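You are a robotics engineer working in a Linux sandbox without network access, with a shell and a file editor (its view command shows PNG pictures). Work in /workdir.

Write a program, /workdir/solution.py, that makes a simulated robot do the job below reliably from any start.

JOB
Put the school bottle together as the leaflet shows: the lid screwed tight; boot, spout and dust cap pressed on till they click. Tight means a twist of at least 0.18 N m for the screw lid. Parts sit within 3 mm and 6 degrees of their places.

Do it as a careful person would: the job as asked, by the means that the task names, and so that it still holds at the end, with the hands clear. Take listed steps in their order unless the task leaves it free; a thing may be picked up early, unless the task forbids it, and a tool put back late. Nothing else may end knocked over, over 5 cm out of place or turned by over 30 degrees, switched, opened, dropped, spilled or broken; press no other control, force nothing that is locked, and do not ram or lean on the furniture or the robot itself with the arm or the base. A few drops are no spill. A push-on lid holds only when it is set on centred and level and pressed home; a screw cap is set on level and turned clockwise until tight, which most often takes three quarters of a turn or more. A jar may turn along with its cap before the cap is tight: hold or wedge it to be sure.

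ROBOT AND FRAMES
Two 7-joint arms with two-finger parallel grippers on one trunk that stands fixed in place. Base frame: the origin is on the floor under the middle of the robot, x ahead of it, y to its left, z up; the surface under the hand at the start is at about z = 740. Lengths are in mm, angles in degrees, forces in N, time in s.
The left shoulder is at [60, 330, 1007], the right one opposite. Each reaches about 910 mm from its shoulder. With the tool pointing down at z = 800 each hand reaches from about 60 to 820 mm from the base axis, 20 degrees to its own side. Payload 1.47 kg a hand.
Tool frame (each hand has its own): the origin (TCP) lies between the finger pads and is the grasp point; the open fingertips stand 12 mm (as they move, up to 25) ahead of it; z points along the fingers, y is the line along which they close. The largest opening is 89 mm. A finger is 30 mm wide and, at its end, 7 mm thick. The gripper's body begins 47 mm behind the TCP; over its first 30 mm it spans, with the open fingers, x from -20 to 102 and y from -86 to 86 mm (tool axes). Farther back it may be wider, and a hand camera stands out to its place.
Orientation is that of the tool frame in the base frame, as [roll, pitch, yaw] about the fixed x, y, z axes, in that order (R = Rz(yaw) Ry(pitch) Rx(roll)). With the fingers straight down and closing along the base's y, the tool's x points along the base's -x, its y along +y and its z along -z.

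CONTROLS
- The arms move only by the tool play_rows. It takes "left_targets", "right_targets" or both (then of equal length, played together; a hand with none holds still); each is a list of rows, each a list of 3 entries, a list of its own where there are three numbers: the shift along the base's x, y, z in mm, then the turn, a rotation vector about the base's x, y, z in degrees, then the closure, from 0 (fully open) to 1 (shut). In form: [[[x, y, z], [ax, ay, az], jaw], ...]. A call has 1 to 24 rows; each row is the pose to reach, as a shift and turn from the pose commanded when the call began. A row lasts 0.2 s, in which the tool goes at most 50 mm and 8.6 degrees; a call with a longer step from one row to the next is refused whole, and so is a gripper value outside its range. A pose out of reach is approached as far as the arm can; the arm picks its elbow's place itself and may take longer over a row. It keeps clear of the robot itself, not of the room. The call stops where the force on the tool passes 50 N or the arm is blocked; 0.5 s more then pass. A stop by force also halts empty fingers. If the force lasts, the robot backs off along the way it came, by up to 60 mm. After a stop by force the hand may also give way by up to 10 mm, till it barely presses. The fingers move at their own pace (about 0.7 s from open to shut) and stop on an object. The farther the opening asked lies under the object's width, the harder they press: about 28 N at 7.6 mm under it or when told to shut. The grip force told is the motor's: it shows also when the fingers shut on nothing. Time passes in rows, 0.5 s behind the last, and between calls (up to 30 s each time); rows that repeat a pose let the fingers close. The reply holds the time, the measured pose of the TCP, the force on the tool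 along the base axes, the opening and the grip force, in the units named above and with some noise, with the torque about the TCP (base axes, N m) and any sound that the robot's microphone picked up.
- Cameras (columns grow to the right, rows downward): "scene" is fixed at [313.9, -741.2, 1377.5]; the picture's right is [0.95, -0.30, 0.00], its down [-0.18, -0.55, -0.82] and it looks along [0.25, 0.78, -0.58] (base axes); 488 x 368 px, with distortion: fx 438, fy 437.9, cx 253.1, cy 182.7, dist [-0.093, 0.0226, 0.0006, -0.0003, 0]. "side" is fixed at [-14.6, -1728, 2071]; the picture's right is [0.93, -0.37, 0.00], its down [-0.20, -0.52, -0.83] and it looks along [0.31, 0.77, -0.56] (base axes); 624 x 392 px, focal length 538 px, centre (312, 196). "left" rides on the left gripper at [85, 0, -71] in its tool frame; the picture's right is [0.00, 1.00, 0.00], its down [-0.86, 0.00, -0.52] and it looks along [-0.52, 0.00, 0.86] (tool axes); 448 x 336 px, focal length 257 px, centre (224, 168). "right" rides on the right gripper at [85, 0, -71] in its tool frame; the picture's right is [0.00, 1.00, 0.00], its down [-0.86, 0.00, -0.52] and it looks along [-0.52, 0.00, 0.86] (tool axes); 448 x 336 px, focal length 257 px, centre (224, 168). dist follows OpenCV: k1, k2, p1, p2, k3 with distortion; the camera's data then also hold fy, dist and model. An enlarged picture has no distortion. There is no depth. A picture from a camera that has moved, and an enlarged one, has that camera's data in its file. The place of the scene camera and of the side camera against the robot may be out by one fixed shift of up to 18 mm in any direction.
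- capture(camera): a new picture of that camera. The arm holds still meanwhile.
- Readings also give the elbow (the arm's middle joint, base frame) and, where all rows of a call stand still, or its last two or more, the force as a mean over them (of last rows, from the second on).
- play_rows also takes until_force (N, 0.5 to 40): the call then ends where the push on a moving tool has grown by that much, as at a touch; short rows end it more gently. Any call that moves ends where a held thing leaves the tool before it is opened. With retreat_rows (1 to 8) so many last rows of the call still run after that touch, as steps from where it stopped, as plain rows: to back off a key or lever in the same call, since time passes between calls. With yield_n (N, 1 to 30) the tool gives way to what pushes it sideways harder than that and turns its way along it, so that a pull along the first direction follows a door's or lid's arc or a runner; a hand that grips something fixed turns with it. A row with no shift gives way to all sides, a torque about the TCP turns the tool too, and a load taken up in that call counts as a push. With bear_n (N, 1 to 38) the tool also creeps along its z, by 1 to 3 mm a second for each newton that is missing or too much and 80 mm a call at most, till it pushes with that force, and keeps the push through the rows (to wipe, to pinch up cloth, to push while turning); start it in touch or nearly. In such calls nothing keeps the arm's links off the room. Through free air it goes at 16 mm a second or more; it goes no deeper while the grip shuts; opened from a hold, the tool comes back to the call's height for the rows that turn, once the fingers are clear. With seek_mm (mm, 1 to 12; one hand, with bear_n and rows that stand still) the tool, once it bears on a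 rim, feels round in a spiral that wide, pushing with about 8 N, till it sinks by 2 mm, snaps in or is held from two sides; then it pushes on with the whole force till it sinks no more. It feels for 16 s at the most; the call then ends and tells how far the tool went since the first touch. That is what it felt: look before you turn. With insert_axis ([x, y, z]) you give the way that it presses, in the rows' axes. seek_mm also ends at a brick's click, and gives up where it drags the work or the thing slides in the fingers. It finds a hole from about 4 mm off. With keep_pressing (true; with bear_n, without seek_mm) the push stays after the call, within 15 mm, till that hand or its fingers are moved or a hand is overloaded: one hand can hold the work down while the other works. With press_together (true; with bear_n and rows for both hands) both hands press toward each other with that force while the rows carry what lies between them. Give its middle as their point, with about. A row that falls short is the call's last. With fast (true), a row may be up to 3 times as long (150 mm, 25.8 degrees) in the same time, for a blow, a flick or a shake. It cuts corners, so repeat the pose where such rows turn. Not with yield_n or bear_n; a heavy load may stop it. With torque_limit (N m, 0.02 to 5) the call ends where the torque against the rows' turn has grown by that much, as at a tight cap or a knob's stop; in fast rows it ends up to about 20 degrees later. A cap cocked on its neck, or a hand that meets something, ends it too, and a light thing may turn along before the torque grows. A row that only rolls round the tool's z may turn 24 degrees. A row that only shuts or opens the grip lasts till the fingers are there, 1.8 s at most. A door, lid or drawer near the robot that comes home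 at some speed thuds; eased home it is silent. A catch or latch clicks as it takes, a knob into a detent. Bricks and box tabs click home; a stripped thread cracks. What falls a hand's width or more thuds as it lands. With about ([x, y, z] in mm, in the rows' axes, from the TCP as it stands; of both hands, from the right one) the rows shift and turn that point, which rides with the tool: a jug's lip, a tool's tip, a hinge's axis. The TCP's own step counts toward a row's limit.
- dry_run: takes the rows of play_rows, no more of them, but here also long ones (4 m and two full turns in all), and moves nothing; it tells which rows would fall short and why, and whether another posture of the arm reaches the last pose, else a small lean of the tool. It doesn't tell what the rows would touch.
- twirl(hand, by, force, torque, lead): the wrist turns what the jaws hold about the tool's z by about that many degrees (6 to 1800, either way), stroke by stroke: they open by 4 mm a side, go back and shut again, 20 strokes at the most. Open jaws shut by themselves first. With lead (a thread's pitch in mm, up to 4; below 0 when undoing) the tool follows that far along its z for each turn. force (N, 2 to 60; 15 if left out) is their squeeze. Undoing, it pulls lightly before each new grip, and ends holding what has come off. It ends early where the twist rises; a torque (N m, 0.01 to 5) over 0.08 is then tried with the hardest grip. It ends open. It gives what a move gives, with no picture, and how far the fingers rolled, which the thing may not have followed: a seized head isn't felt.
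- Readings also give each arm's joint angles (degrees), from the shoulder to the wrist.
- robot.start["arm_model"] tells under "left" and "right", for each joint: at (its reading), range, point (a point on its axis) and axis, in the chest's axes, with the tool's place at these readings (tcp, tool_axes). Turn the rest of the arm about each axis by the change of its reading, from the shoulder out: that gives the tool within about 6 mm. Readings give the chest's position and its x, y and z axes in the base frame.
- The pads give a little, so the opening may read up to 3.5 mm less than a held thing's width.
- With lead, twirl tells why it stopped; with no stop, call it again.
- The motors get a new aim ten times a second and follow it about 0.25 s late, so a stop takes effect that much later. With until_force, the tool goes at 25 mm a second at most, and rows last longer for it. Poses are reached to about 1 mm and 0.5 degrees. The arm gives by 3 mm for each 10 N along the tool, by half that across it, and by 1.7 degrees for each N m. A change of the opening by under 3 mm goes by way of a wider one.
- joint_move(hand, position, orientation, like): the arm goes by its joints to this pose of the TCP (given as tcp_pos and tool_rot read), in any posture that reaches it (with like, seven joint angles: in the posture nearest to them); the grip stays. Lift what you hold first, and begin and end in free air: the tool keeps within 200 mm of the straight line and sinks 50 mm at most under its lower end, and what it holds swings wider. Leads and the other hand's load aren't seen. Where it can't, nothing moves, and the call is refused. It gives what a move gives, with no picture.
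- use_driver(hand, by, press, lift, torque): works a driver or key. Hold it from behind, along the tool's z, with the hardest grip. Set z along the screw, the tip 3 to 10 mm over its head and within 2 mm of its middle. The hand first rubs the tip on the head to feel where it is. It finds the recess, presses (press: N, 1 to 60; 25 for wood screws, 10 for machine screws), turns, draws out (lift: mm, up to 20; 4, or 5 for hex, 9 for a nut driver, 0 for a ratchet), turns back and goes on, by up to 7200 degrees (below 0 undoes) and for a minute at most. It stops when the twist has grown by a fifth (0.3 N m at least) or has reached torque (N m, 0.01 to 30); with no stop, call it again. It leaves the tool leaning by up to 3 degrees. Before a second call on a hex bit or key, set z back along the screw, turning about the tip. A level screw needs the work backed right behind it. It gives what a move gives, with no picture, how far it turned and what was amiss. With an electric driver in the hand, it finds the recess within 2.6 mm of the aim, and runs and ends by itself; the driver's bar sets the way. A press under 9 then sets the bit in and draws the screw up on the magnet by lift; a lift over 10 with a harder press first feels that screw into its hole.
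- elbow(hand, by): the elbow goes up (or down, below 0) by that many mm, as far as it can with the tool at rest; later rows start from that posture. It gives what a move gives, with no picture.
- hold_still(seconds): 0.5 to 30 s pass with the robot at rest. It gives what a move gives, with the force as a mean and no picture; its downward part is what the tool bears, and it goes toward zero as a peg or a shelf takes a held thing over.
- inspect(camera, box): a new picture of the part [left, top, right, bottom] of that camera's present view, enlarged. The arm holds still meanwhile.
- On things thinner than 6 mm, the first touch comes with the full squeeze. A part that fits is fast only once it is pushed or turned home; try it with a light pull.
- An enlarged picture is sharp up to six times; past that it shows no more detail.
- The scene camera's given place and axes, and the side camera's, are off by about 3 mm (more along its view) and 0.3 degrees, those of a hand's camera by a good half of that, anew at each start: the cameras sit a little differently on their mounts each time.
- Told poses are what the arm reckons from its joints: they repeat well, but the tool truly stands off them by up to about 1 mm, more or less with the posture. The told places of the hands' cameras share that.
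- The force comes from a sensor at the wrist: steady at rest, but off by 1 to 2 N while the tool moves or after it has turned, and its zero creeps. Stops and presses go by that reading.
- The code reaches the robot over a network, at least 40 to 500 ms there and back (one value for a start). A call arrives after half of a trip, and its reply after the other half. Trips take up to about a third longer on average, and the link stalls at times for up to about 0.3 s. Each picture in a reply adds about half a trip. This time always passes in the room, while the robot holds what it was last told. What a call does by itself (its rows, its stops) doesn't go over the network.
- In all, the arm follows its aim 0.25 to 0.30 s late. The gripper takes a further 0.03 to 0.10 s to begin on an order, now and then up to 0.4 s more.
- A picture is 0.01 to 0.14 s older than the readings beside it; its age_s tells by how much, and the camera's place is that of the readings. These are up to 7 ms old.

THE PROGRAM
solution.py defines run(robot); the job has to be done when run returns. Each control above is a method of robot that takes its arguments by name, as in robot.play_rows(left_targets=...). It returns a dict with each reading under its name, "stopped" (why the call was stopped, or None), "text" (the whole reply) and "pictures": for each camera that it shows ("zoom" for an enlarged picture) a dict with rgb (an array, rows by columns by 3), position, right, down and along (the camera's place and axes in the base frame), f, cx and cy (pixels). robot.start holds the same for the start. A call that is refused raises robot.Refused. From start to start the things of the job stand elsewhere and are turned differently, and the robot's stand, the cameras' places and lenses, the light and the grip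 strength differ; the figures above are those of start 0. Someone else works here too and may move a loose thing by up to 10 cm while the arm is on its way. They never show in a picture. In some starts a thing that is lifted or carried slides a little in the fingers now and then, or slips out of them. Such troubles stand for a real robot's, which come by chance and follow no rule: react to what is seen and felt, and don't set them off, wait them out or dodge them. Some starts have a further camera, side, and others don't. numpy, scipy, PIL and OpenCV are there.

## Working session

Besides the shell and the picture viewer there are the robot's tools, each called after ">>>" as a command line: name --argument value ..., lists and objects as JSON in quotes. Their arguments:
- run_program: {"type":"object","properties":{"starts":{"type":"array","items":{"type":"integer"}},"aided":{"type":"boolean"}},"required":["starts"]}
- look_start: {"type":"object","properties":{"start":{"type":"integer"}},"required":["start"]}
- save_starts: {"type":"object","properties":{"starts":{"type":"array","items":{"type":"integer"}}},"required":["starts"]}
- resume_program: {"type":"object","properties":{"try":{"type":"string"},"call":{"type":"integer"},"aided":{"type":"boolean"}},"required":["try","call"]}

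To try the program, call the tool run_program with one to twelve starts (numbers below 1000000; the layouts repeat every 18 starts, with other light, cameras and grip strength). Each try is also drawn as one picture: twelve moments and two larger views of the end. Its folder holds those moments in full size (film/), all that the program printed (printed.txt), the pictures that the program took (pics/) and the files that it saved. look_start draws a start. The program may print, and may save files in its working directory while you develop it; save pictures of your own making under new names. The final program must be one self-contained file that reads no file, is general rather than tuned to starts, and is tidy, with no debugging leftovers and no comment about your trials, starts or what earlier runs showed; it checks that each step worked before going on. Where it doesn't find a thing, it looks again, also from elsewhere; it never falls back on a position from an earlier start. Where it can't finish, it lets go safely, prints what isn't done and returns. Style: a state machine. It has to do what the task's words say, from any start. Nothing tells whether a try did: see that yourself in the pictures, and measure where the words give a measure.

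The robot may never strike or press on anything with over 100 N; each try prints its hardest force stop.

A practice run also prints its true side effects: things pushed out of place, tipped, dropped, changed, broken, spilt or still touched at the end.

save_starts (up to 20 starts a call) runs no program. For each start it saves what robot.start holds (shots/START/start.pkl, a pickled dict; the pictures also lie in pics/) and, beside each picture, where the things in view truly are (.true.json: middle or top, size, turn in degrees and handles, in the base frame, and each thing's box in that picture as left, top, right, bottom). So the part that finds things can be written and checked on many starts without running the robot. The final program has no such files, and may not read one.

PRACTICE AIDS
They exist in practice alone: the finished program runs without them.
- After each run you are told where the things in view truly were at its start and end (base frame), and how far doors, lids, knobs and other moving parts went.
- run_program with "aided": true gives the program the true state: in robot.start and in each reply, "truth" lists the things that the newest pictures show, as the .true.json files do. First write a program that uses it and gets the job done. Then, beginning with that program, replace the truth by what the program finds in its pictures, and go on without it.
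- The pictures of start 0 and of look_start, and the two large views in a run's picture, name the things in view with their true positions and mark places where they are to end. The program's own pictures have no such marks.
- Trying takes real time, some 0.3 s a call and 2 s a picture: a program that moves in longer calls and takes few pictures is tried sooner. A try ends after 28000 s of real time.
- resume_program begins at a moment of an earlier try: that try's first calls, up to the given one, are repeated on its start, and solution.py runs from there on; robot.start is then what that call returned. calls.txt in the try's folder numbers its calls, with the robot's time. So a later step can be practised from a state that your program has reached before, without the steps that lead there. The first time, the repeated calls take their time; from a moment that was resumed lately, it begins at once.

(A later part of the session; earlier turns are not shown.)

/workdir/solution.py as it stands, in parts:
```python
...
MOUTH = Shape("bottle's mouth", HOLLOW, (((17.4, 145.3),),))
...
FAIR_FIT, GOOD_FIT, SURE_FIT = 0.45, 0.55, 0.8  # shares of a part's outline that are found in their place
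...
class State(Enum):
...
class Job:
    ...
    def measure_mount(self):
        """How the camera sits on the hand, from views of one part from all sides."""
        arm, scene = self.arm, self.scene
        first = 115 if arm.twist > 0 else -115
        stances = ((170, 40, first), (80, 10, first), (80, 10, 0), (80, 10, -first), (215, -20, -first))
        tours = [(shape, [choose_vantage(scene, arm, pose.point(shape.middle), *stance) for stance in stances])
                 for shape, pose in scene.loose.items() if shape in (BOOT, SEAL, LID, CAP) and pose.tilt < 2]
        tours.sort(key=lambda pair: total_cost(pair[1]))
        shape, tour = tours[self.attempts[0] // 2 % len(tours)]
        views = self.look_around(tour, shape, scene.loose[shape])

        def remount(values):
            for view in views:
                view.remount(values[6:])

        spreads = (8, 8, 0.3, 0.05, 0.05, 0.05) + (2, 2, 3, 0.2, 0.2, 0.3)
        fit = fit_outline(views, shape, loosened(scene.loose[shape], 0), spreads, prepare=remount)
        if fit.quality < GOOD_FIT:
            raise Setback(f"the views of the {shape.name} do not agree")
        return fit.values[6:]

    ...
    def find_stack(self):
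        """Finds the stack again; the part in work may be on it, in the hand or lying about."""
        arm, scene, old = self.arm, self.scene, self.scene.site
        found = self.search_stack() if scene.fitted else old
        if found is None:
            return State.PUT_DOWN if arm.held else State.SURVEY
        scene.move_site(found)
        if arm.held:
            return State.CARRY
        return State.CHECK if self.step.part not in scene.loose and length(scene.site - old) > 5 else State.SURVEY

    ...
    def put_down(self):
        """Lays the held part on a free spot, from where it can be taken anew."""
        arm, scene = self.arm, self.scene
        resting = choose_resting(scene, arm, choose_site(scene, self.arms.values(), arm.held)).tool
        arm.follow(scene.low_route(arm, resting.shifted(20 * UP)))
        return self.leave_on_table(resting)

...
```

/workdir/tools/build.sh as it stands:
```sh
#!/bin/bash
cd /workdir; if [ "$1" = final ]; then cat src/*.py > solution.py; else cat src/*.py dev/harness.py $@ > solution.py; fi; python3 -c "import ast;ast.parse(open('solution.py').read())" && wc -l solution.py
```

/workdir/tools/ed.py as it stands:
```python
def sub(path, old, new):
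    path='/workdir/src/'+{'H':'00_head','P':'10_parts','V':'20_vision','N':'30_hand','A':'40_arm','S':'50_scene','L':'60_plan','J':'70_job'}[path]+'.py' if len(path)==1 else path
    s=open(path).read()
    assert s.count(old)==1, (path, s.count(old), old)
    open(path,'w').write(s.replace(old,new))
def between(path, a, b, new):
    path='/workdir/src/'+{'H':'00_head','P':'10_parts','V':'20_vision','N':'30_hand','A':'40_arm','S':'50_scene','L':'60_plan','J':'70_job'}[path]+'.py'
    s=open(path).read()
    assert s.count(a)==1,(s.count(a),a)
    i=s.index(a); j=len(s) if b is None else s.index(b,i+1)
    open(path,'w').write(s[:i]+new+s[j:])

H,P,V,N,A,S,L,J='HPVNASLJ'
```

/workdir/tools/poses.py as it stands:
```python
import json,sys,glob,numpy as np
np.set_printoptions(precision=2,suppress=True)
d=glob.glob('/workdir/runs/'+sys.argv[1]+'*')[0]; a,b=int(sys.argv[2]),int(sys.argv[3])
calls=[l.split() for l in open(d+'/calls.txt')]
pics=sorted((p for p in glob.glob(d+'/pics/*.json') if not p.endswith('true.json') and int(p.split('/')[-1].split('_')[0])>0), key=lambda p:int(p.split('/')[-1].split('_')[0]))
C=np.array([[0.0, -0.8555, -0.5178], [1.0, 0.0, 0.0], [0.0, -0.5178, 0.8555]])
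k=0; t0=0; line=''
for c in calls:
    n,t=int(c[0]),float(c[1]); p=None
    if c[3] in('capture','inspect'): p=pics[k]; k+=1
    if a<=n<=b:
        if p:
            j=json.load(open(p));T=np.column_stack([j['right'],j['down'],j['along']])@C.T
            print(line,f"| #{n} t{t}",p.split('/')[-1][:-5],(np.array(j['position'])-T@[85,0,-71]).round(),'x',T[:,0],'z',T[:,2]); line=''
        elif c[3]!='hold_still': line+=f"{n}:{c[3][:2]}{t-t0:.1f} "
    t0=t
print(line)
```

View /workdir/view/a.png

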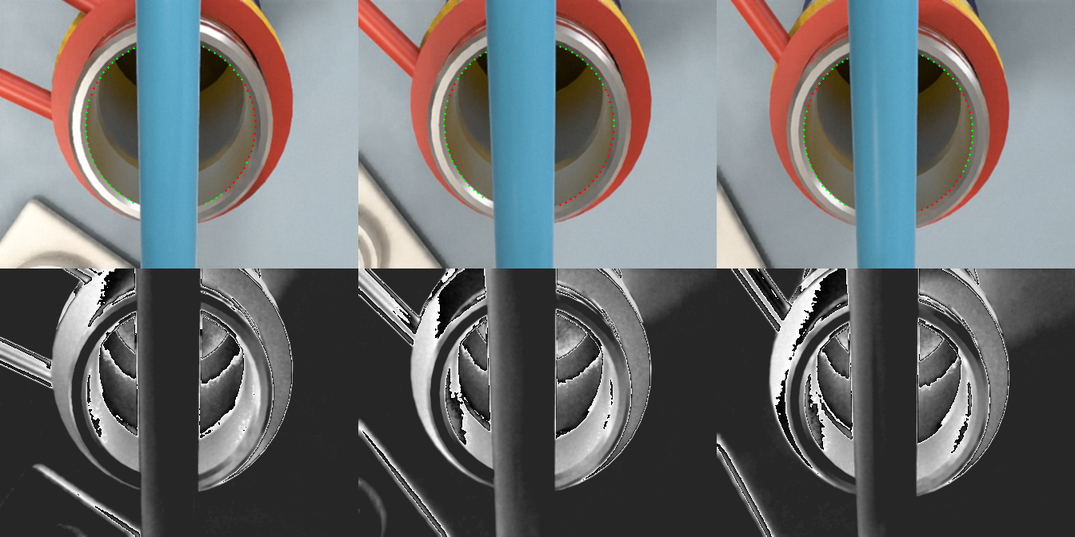

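```bash
cd /workdir/tools; cat > e.py <<'E'
from ed import *
sub(J,'''            if fit.quality < GOOD_FIT:
                return State.FIND_STACK
''','''            if fit.quality < (FAIR_FIT if mark is MOUTH else GOOD_FIT):
                return State.FIND_STACK
''')
sub(J,'''        if found is None:
            return State.PUT_DOWN if arm.held else State.SURVEY
''','''        if found is None and arm.held:  # the load may hide it
            self.put_down()
            return State.FIND_STACK
        if found is None:
            return State.SURVEY
''')
E
python3 e.py; cd ..; tools/build.sh final; python3 tools/lint.py; cp solution.py dev/final_v5.py
```

```text
1902 solution.py
never loaded: ['_', '__getitem__', '__init__']
triple blanks 0
[(1326, '    def run(self):'), (1901, 'def run(robot):'), (1902, '    Job(robot).run()')]
```

>>> run_program --starts '[236,237,238,239,240,241,242,243,244,245,246,247]'

```text
start 236: the program ran to its end; ended at 686 s after 449 calls; force stops 0; side effects: none; picture: runs/056_start236/film.png
truly, at the start (base frame, mm): bottle boot middle [490.0, 66.0, 753.0], turned -68.0 degrees; carry ring middle [400.0, -262.0, 762.0], turned 169.0 degrees; drinking straw middle [706.0, 0.0, 753.0], turned 22.0 degrees; sealing ring middle [487.0, -280.0, 760.0], turned 79.0 degrees; school bottle middle [444.0, -109.0, 813.0], turned 134.0 degrees; screw lid middle [600.0, 27.0, 761.0], turned 132.0 degrees; drinking spout middle [743.0, 108.0, 755.0], turned 179.0 degrees; dust cap middle [612.0, -113.0, 764.0], turned -156.0 degrees; drying stand middle [482.0, -279.0, 770.0], turned -101.0 degrees; plait tassel middle [723.0, 272.0, 754.0], turned -90.0 degrees; moon ornament middle [716.0, 350.0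, 750.0], turned -90.0 degrees
truly, at the end (base frame, mm): bottle boot middle [491.0, 67.0, 753.0], turned -79.0 degrees; carry ring middle [478.0, 71.0, 871.0], turned 167.0 degrees; drinking straw middle [492.0, 68.0, 837.0], turned -166.0 degrees; sealing ring middle [492.0, 68.0, 896.0], turned 177.0 degrees; school bottle middle [491.0, 67.0, 818.0], turned -105.0 degrees; screw lid middle [491.0, 67.0, 897.0], turned 59.0 degrees; drinking spout middle [491.0, 67.0, 924.0], turned 79.0 degrees; dust cap middle [491.0, 67.0, 926.0], turned 5.0 degrees; drying stand middle [483.0, -279.0, 770.0], turned -101.0 degrees
The lid bears 0.39 N m.
The bottle is put together.

start 237: the program ran to its end; ended at 815 s after 484 calls; force stops 0; side effects: none; picture: runs/056_start237/film.png
truly, at the start (base frame, mm): bottle boot middle [488.0, 103.0, 753.0], turned -91.0 degrees; carry ring middle [489.0, -260.0, 762.0], turned -180.0 degrees; drinking straw middle [481.0, -351.0, 753.0], turned -81.0 degrees; sealing ring middle [578.0, -260.0, 760.0], turned 90.0 degrees; school bottle middle [606.0, -63.0, 813.0], turned 45.0 degrees; screw lid middle [585.0, 34.0, 761.0], turned 174.0 degrees; drinking spout middle [470.0, -110.0, 755.0], turned 7.0 degrees; dust cap middle [555.0, -148.0, 764.0], turned 178.0 degrees; drying stand middle [573.0, -260.0, 770.0], turned -90.0 degrees
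truly, at the end (base frame, mm): bottle boot middle [489.0, 104.0, 753.0], turned -93.0 degrees; carry ring middle [475.0, 105.0, 871.0], turned 179.0 degrees; drinking straw middle [489.0, 104.0, 837.0], turned 153.0 degrees; sealing ring middle [490.0, 104.0, 896.0], turned -165.0 degrees; school bottle middle [489.0, 104.0, 818.0], turned -138.0 degrees; screw lid middle [489.0, 104.0, 897.0], turned 111.0 degrees; drinking spout middle [489.0, 104.0, 924.0], turned -134.0 degrees; dust cap middle [489.0, 104.0, 926.0], turned 11.0 degrees
The lid bears 0.32 N m.
GRASP: the dust cap is not seen where it was
The bottle is put together.

start 238: the program ran to its end; ended at 586 s after 458 calls; force stops 0; side effects: none; picture: runs/056_start238/film.png
truly, at the start (base frame, mm): bottle boot middle [472.0, -43.0, 753.0], turned 139.0 degrees; carry ring middle [407.0, -211.0, 762.0], turned -171.0 degrees; drinking straw middle [696.0, -98.0, 753.0], turned 158.0 degrees; sealing ring middle [495.0, -197.0, 760.0], turned 99.0 degrees; school bottle middle [752.0, -250.0, 813.0], turned -86.0 degrees; screw lid middle [638.0, 123.0, 761.0], turned -106.0 degrees; drinking spout middle [605.0, 8.0, 755.0], turned -143.0 degrees; dust cap middle [572.0, -66.0, 764.0], turned 174.0 degrees; drying stand middle [490.0, -197.0, 770.0], turned -81.0 degrees
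truly, at the end (base frame, mm): bottle boot middle [473.0, -44.0, 753.0], turned 145.0 degrees; carry ring middle [459.0, -45.0, 871.0], turned -175.0 degrees; drinking straw middle [473.0, -44.0, 837.0], turned 161.0 degrees; sealing ring middle [473.0, -44.0, 896.0], turned 154.0 degrees; school bottle middle [473.0, -44.0, 818.0], turned 59.0 degrees; screw lid middle [473.0, -44.0, 897.0], turned -161.0 degrees; drinking spout middle [473.0, -44.0, 924.0], turned 37.0 degrees; dust cap middle [473.0, -44.0, 926.0], turned 44.0 degrees
The lid bears 0.31 N m.
The bottle is put together.

start 239: the program ran to its end; ended at 709 s after 528 calls; force stops 0; side effects: none; picture: runs/056_start239/film.png
truly, at the start (base frame, mm): bottle boot middle [346.0, -198.0, 753.0], turned 107.0 degrees; carry ring middle [452.0, -179.0, 762.0], turned -180.0 degrees; drinking straw middle [339.0, -46.0, 751.0], turned 62.0 degrees; sealing ring middle [541.0, -178.0, 760.0], turned 90.0 degrees; school bottle middle [567.0, 171.0, 813.0], turned 177.0 degrees; screw lid middle [338.0, 63.0, 761.0], turned -39.0 degrees; drinking spout middle [587.0, -41.0, 755.0], turned -49.0 degrees; dust cap middle [413.0, 176.0, 764.0], turned -66.0 degrees; drying stand middle [536.0, -178.0, 770.0], turned -90.0 degrees; plait tassel middle [673.0, 372.0, 754.0], turned -90.0 degrees; clear cover middle [638.0, -635.0, 793.0], turned -90.0 degrees; bottle leaflet middle [823.0, -12.0, 873.0], turned -87.0 degrees
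truly, at the end (base frame, mm): bottle boot middle [486.0, 51.0, 753.0], turned 163.0 degrees; carry ring middle [472.0, 54.0, 871.0], turned 170.0 degrees; drinking straw middle [486.0, 51.0, 837.0], turned -35.0 degrees; sealing ring middle [486.0, 51.0, 896.0], turned 178.0 degrees; school bottle middle [486.0, 51.0, 818.0], turned -56.0 degrees; screw lid middle [486.0, 51.0, 897.0], turned 169.0 degrees; drinking spout middle [486.0, 51.0, 924.0], turned 91.0 degrees; dust cap middle [486.0, 51.0, 926.0], turned 144.0 degrees
SET_ON: the carry ring stops 14 mm above its place
SET_ON: something keeps the left hand off its aim
The lid bears 0.30 N m.
The bottle is put together.

start 240: the program ran to its end; ended at 619 s after 500 calls; force stops 0; side effects: none; picture: runs/056_start240/film.png
truly, at the start (base frame, mm): bottle boot middle [439.0, 237.0, 753.0], turned 26.0 degrees; carry ring middle [450.0, -145.0, 762.0], turned -175.0 degrees; drinking straw middle [634.0, -119.0, 753.0], turned -130.0 degrees; sealing ring middle [539.0, -137.0, 760.0], turned 95.0 degrees; school bottle middle [433.0, 3.0, 813.0], turned 104.0 degrees; screw lid middle [718.0, 15.0, 761.0], turned 169.0 degrees; drinking spout middle [617.0, 116.0, 755.0], turned 74.0 degrees; dust cap middle [554.0, 87.0, 764.0], turned 176.0 degrees; drying stand middle [534.0, -137.0, 770.0], turned -85.0 degrees
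truly, at the end (base frame, mm): bottle boot middle [442.0, 143.0, 753.0], turned 41.0 degrees; carry ring middle [429.0, 145.0, 871.0], turned 173.0 degrees; drinking straw middle [442.0, 143.0, 837.0], turned -35.0 degrees; sealing ring middle [443.0, 144.0, 896.0], turned -151.0 degrees; school bottle middle [442.0, 143.0, 818.0], turned -171.0 degrees; screw lid middle [442.0, 143.0, 897.0], turned -135.0 degrees; drinking spout middle [442.0, 143.0, 924.0], turned 55.0 degrees; dust cap middle [442.0, 143.0, 926.0], turned 176.0 degrees
The lid bears 0.34 N m.
The bottle is put together.

start 241: the program ran to its end; ended at 796 s after 526 calls; force stops 0; side effects: none; picture: runs/056_start241/film.png
truly, at the start (base frame, mm): bottle boot middle [492.0, 42.0, 753.0], turned 83.0 degrees; carry ring middle [434.0, -107.0, 762.0], turned 174.0 degrees; drinking straw middle [608.0, 33.0, 753.0], turned -144.0 degrees; sealing ring middle [523.0, -116.0, 760.0], turned 84.0 degrees; school bottle middle [671.0, 237.0, 813.0], turned 154.0 degrees; screw lid middle [682.0, -73.0, 761.0], turned -71.0 degrees; drinking spout middle [531.0, 197.0, 755.0], turned 2.0 degrees; dust cap middle [361.0, 50.0, 764.0], turned -52.0 degrees; drying stand middle [518.0, -115.0, 770.0], turned -96.0 degrees; plait tassel middle [673.0, 422.0, 754.0], turned -90.0 degrees; moon ornament middle [666.0, 500.0, 750.0], turned -90.0 degrees; jewellery tray middle [713.0, 455.0, 745.0], turned -90.0 degrees; large head jewel middle [753.0, 415.0, 750.0], turned -90.0 degrees
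truly, at the end (base frame, mm): bottle boot middle [444.0, 52.0, 753.0], turned -39.0 degrees; carry ring middle [430.0, 54.0, 871.0], turned 172.0 degrees; drinking straw middle [444.0, 52.0, 837.0], turned 57.0 degrees; sealing ring middle [444.0, 52.0, 896.0], turned -168.0 degrees; school bottle middle [444.0, 52.0, 818.0], turned -78.0 degrees; screw lid middle [444.0, 51.0, 897.0], turned 176.0 degrees; drinking spout middle [444.0, 51.0, 924.0], turned -108.0 degrees; dust cap middle [444.0, 51.0, 926.0], turned 51.0 degrees; heat knob middle [488.0, -660.0, 749.0], turned -40.0 degrees
CALIBRATE: the views of the dust cap do not agree
The lid bears 0.33 N m.
The bottle is put together.

start 242: the program ran to its end; ended at 598 s after 450 calls; force stops 0; side effects: none; picture: runs/056_start242/film.png
truly, at the start (base frame, mm): bottle boot middle [478.0, 146.0, 753.0], turned -139.0 degrees; carry ring middle [474.0, -141.0, 762.0], turned -166.0 degrees; drinking straw middle [628.0, -153.0, 763.0], turned 50.0 degrees; sealing ring middle [560.0, -119.0, 760.0], turned 105.0 degrees; school bottle middle [494.0, -4.0, 813.0], turned -87.0 degrees; screw lid middle [586.0, 87.0, 761.0], turned 155.0 degrees; drinking spout middle [360.0, 3.0, 755.0], turned -51.0 degrees; dust cap middle [671.0, 53.0, 764.0], turned 119.0 degrees; drying stand middle [555.0, -120.0, 770.0], turned -76.0 degrees
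truly, at the end (base frame, mm): bottle boot middle [478.0, 143.0, 753.0], turned -158.0 degrees; carry ring middle [465.0, 147.0, 871.0], turned 165.0 degrees; drinking straw middle [478.0, 143.0, 837.0], turned 149.0 degrees; sealing ring middle [478.0, 143.0, 896.0], turned -176.0 degrees; school bottle middle [478.0, 143.0, 818.0], turned 24.0 degrees; screw lid middle [478.0, 143.0, 897.0], turned 66.0 degrees; drinking spout middle [478.0, 143.0, 924.0], turned 29.0 degrees; dust cap middle [478.0, 143.0, 926.0], turned -171.0 degrees; heat knob middle [488.0, -660.0, 749.0], turned -40.0 degrees
The lid bears 0.35 N m.
The bottle is put together.

start 243: the program ran to its end; ended at 719 s after 523 calls; force stops 0; side effects: none; picture: runs/056_start243/film.png
truly, at the start (base frame, mm): bottle boot middle [626.0, -70.0, 753.0], turned 135.0 degrees; carry ring middle [486.0, -201.0, 762.0], turned 180.0 degrees; drinking straw middle [419.0, -270.0, 753.0], turned 65.0 degrees; sealing ring middle [575.0, -201.0, 760.0], turned 90.0 degrees; school bottle middle [513.0, -94.0, 813.0], turned -152.0 degrees; screw lid middle [430.0, -40.0, 761.0], turned -2.0 degrees; drinking spout middle [480.0, 50.0, 755.0], turned -135.0 degrees; dust cap middle [483.0, 128.0, 764.0], turned -43.0 degrees; drying stand middle [570.0, -201.0, 770.0], turned -90.0 degrees
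truly, at the end (base frame, mm): bottle boot middle [592.0, 0.0, 753.0], turned -110.0 degrees; carry ring middle [579.0, 1.0, 871.0], turned 173.0 degrees; drinking straw middle [592.0, 0.0, 837.0], turned 140.0 degrees; sealing ring middle [592.0, 0.0, 896.0], turned 171.0 degrees; school bottle middle [592.0, 0.0, 818.0], turned 146.0 degrees; screw lid middle [592.0, 0.0, 897.0], turned 142.0 degrees; drinking spout middle [592.0, 0.0, 924.0], turned -84.0 degrees; dust cap middle [592.0, 0.0, 926.0], turned -63.0 degrees
CARRY: the bottle has slipped
The lid bears 0.31 N m.
The bottle is put together.

start 244: the program ran to its end; ended at 700 s after 459 calls; force stops 0; side effects: none; picture: runs/056_start244/film.png
truly, at the start (base frame, mm): bottle boot middle [551.0, 87.0, 753.0], turned 147.0 degrees; carry ring middle [423.0, -40.0, 762.0], turned -175.0 degrees; drinking straw middle [689.0, -118.0, 753.0], turned 41.0 degrees; sealing ring middle [512.0, -32.0, 760.0], turned 95.0 degrees; school bottle middle [693.0, 69.0, 813.0], turned 131.0 degrees; screw lid middle [707.0, 202.0, 761.0], turned -133.0 degrees; drinking spout middle [496.0, 163.0, 755.0], turned 81.0 degrees; dust cap middle [408.0, 93.0, 764.0], turned 32.0 degrees; drying stand middle [507.0, -33.0, 770.0], turned -85.0 degrees
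truly, at the end (base frame, mm): bottle boot middle [552.0, 88.0, 753.0], turned 153.0 degrees; carry ring middle [538.0, 86.0, 871.0], turned -170.0 degrees; drinking straw middle [551.0, 88.0, 837.0], turned 137.0 degrees; sealing ring middle [551.0, 88.0, 896.0], turned 148.0 degrees; school bottle middle [552.0, 88.0, 818.0], turned 136.0 degrees; screw lid middle [552.0, 88.0, 897.0], turned -147.0 degrees; drinking spout middle [552.0, 88.0, 924.0], turned -109.0 degrees; dust cap middle [552.0, 88.0, 926.0], turned 71.0 degrees; heat knob middle [538.0, -610.0, 749.0], turned -40.0 degrees
The lid bears 0.31 N m.
The bottle is put together.

start 245: the program ran to its end; ended at 727 s after 489 calls; force stops 0; side effects: none; picture: runs/056_start245/film.png
truly, at the start (base frame, mm): bottle boot middle [522.0, 64.0, 753.0], turned 153.0 degrees; carry ring middle [507.0, -174.0, 762.0], turned 172.0 degrees; drinking straw middle [394.0, -126.0, 753.0], turned 16.0 degrees; sealing ring middle [595.0, -186.0, 760.0], turned 82.0 degrees; school bottle middle [643.0, -45.0, 813.0], turned 102.0 degrees; screw lid middle [431.0, 48.0, 761.0], turned -16.0 degrees; drinking spout middle [470.0, 191.0, 755.0], turned -177.0 degrees; dust cap middle [615.0, 156.0, 764.0], turned 10.0 degrees; drying stand middle [590.0, -185.0, 770.0], turned -98.0 degrees; plait tassel middle [723.0, 372.0, 754.0], turned -90.0 degrees; moon ornament middle [716.0, 450.0, 750.0], turned -90.0 degrees; jewellery tray middle [763.0, 405.0, 745.0], turned -90.0 degrees; large head jewel middle [803.0, 365.0, 750.0], turned -90.0 degrees
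truly, at the end (base frame, mm): bottle boot middle [509.0, -49.0, 753.0], turned 121.0 degrees; carry ring middle [496.0, -51.0, 871.0], turned -171.0 degrees; drinking straw middle [509.0, -48.0, 837.0], turned 159.0 degrees; sealing ring middle [509.0, -48.0, 896.0], turned -150.0 degrees; school bottle middle [509.0, -49.0, 818.0], turned 90.0 degrees; screw lid middle [509.0, -49.0, 897.0], turned 50.0 degrees; drinking spout middle [509.0, -49.0, 924.0], turned 153.0 degrees; dust cap middle [509.0, -49.0, 926.0], turned -110.0 degrees
The lid bears 0.29 N m.
The bottle is put together.

start 246: the program ran to its end; ended at 632 s after 489 calls; force stops 0; side effects: none; picture: runs/056_start246/film.png
truly, at the start (base frame, mm): bottle boot middle [550.0, 201.0, 753.0], turned 167.0 degrees; carry ring middle [426.0, -136.0, 762.0], turned -158.0 degrees; drinking straw middle [724.0, 42.0, 753.0], turned 0.0 degrees; sealing ring middle [509.0, -102.0, 760.0], turned 112.0 degrees; school bottle middle [557.0, 30.0, 813.0], turned -100.0 degrees; screw lid middle [423.0, 178.0, 761.0], turned -180.0 degrees; drinking spout middle [461.0, 94.0, 755.0], turned 29.0 degrees; dust cap middle [684.0, 184.0, 764.0], turned 104.0 degrees; drying stand middle [504.0, -104.0, 770.0], turned -68.0 degrees
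truly, at the end (base frame, mm): bottle boot middle [420.0, -8.0, 753.0], turned 50.0 degrees; carry ring middle [406.0, -9.0, 871.0], turned -174.0 degrees; drinking straw middle [420.0, -7.0, 837.0], turned 46.0 degrees; sealing ring middle [420.0, -7.0, 896.0], turned -144.0 degrees; school bottle middle [420.0, -8.0, 818.0], turned -96.0 degrees; screw lid middle [420.0, -8.0, 897.0], turned -39.0 degrees; drinking spout middle [420.0, -8.0, 924.0], turned -91.0 degrees; dust cap middle [420.0, -8.0, 926.0], turned -55.0 degrees; heat knob middle [538.0, -660.0, 749.0], turned -40.0 degrees
The lid bears 0.32 N m.
The bottle is put together.

start 247: the program ran to its end; ended at 746 s after 506 calls; force stops 0; side effects: none; picture: runs/056_start247/film.png
truly, at the start (base frame, mm): bottle boot middle [623.0, -68.0, 753.0], turned 98.0 degrees; carry ring middle [476.0, -222.0, 762.0], turned -166.0 degrees; drinking straw middle [385.0, -111.0, 753.0], turned -51.0 degrees; sealing ring middle [563.0, -200.0, 760.0], turned 104.0 degrees; school bottle middle [582.0, 47.0, 813.0], turned 84.0 degrees; screw lid middle [441.0, 39.0, 761.0], turned -161.0 degrees; drinking spout middle [362.0, 138.0, 755.0], turned 121.0 degrees; dust cap middle [337.0, 28.0, 764.0], turned 110.0 degrees; drying stand middle [558.0, -202.0, 770.0], turned -76.0 degrees; plait tassel middle [673.0, 322.0, 754.0], turned -90.0 degrees; moon ornament middle [666.0, 400.0, 750.0], turned -90.0 degrees; jewellery tray middle [713.0, 355.0, 745.0], turned -90.0 degrees
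truly, at the end (base frame, mm): bottle boot middle [510.0, -69.0, 753.0], turned -149.0 degrees; carry ring middle [524.0, -71.0, 871.0], turned -10.0 degrees; drinking straw middle [511.0, -69.0, 837.0], turned -73.0 degrees; sealing ring middle [510.0, -69.0, 896.0], turned -111.0 degrees; school bottle middle [510.0, -69.0, 818.0], turned -10.0 degrees; screw lid middle [510.0, -69.0, 897.0], turned -169.0 degrees; drinking spout middle [510.0, -69.0, 924.0], turned 95.0 degrees; dust cap middle [510.0, -69.0, 926.0], turned 91.0 degrees
The lid bears 0.35 N m.
APPROACH: the dust cap is not seen where it was
The bottle is put together.
```

View /workdir/runs/056_start239/film.png

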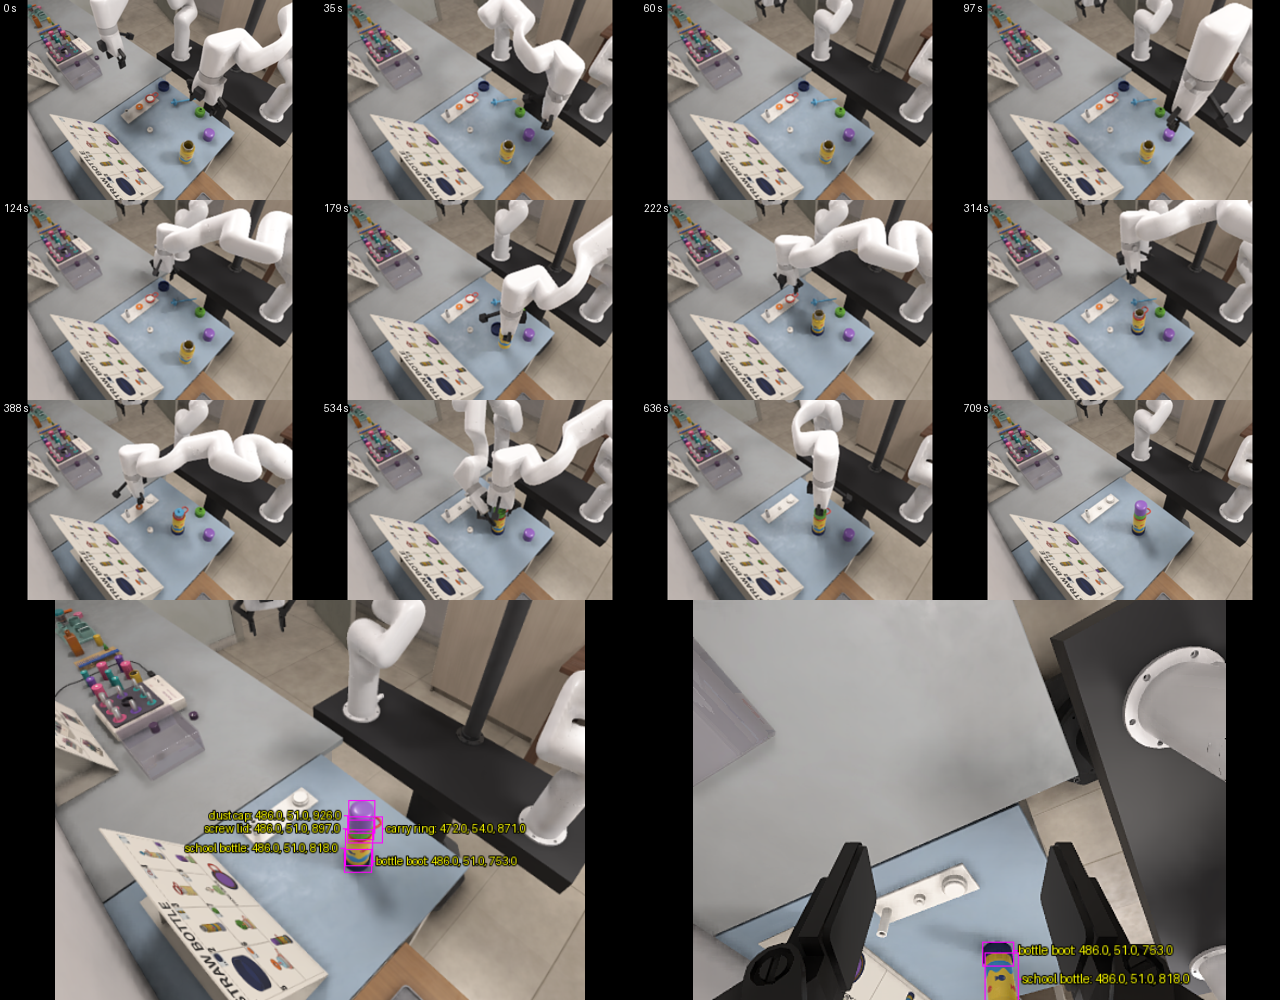

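```bash
cd /workdir; python3 tools/poses.py 056_start239 150 300 | sed 's/\([0-9]*:pl[0-9.]* \)\{8,\}/...many... /' | cut -c1-170
```

```text
 | #151 t210.0 179_zoom [490.  49. 945.] x [-0.18 -0.98  0.  ] z [ 0. -0. -1.]
152:pl1.9  | #154 t213.2 183_zoom [491. 119. 945.] x [ 0. -1.  0.] z [ 0. -0. -1.]
155:pl1.9 156:pl2.7 157:pl1.9 158:el1.3  | #160 t222.3 190_zoom [ 466. -178.  850.] x [-0.94 -0.34  0.01] z [-0.   -0.01 -1.  ]
161:pl1.1 162:pl3.1  | #164 t227.8 194_zoom [ 467. -179.  784.] x [-0.94 -0.34 -0.  ] z [ 0.  0. -1.]
165:pl1.1 166:pl1.7 167:pl1.8 168:pl6.2 169:pl1.5  | #171 t241.3 202_zoom [443.  31. 934.] x [ 0.94  0.34 -0.  ] z [ 0. -0. -1.]
172:pl2.0  | #174 t244.5 205_zoom [490.  48. 934.] x [ 0.94  0.34 -0.  ] z [ 0. -0. -1.]
...many...  | #191 t260.5 223_zoom [491.  50. 930.] x [ 0.94  0.33 -0.  ] z [-0.  0. -1.]
192:pl5.2 193:pl1.5  | #195 t268.4 228_zoom [541.  68. 928.] x [-0.93 -0.34  0.15] z [-0.14 -0.07 -0.99]
196:pl2.0  | #198 t271.7 231_zoom [490.  49. 928.] x [-0.93 -0.34  0.15] z [-0.14 -0.07 -0.99]
199:pl1.8 200:pl1.1  | #202 t275.9 235_zoom [490.  50. 944.] x [-0.93 -0.34  0.15] z [-0.14 -0.07 -0.99]
203:pl2.0  | #205 t279.1 238_zoom [537.  66. 934.] x [-0.93 -0.34  0.15] z [-0.14 -0.06 -0.99]
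206:pl1.7  | #208 t282.1 242_zoom [490.  49. 933.] x [-0.93 -0.34  0.15] z [-0.14 -0.06 -0.99]
...many...  | #235 t307.8 270_zoom [487.  48. 946.] x [-0.94 -0.34  0.  ] z [-0.  0. -1.]
236:pl1.2  | #238 t310.3 273_zoom [547.  83. 946.] x [-0.87 -0.5   0.  ] z [-0.  0. -1.]
239:pl1.5 240:pl2.3 241:pl1.3  | #243 t316.7 279_zoom [398. -91. 848.] x [-0.9   0.43 -0.02] z [ 0.09  0.15 -0.98]
244:pl1.0 245:pl3.1  | #247 t322.0 283_zoom [408. -83. 781.] x [-0.91  0.42 -0.03] z [ 0.1   0.14 -0.99]
248:pl1.0 249:pl1.8 250:pl1.7 251:pl4.8  | #253 t332.6 290_zoom [530.  63. 966.] x [-0.94 -0.34 -0.  ] z [ 0. -0. -1.]
254:pl5.5 255:pl3.9  | #257 t343.2 294_zoom [ 488.   63. 1065.] x [ 0.    0.12 -0.99] z [-0.   -0.99 -0.12]
...many...  | #291 t378.7 330_zoom [488.  48. 967.] x [1.   0.01 0.  ] z [ 0. -0. -1.]
292:pl1.2  | #294 t381.2 333_zoom [418.  48. 967.] x [ 1.  0. -0.] z [-0.  0. -1.]
295:pl1.3 296:pl2.1 297:pl1.5  | #299 t387.3 338_zoom [ 542. -179.  849.] x [ 0.98 -0.17 -0.  ] z [-0. -0. -1.]
300:pl1.0 
```

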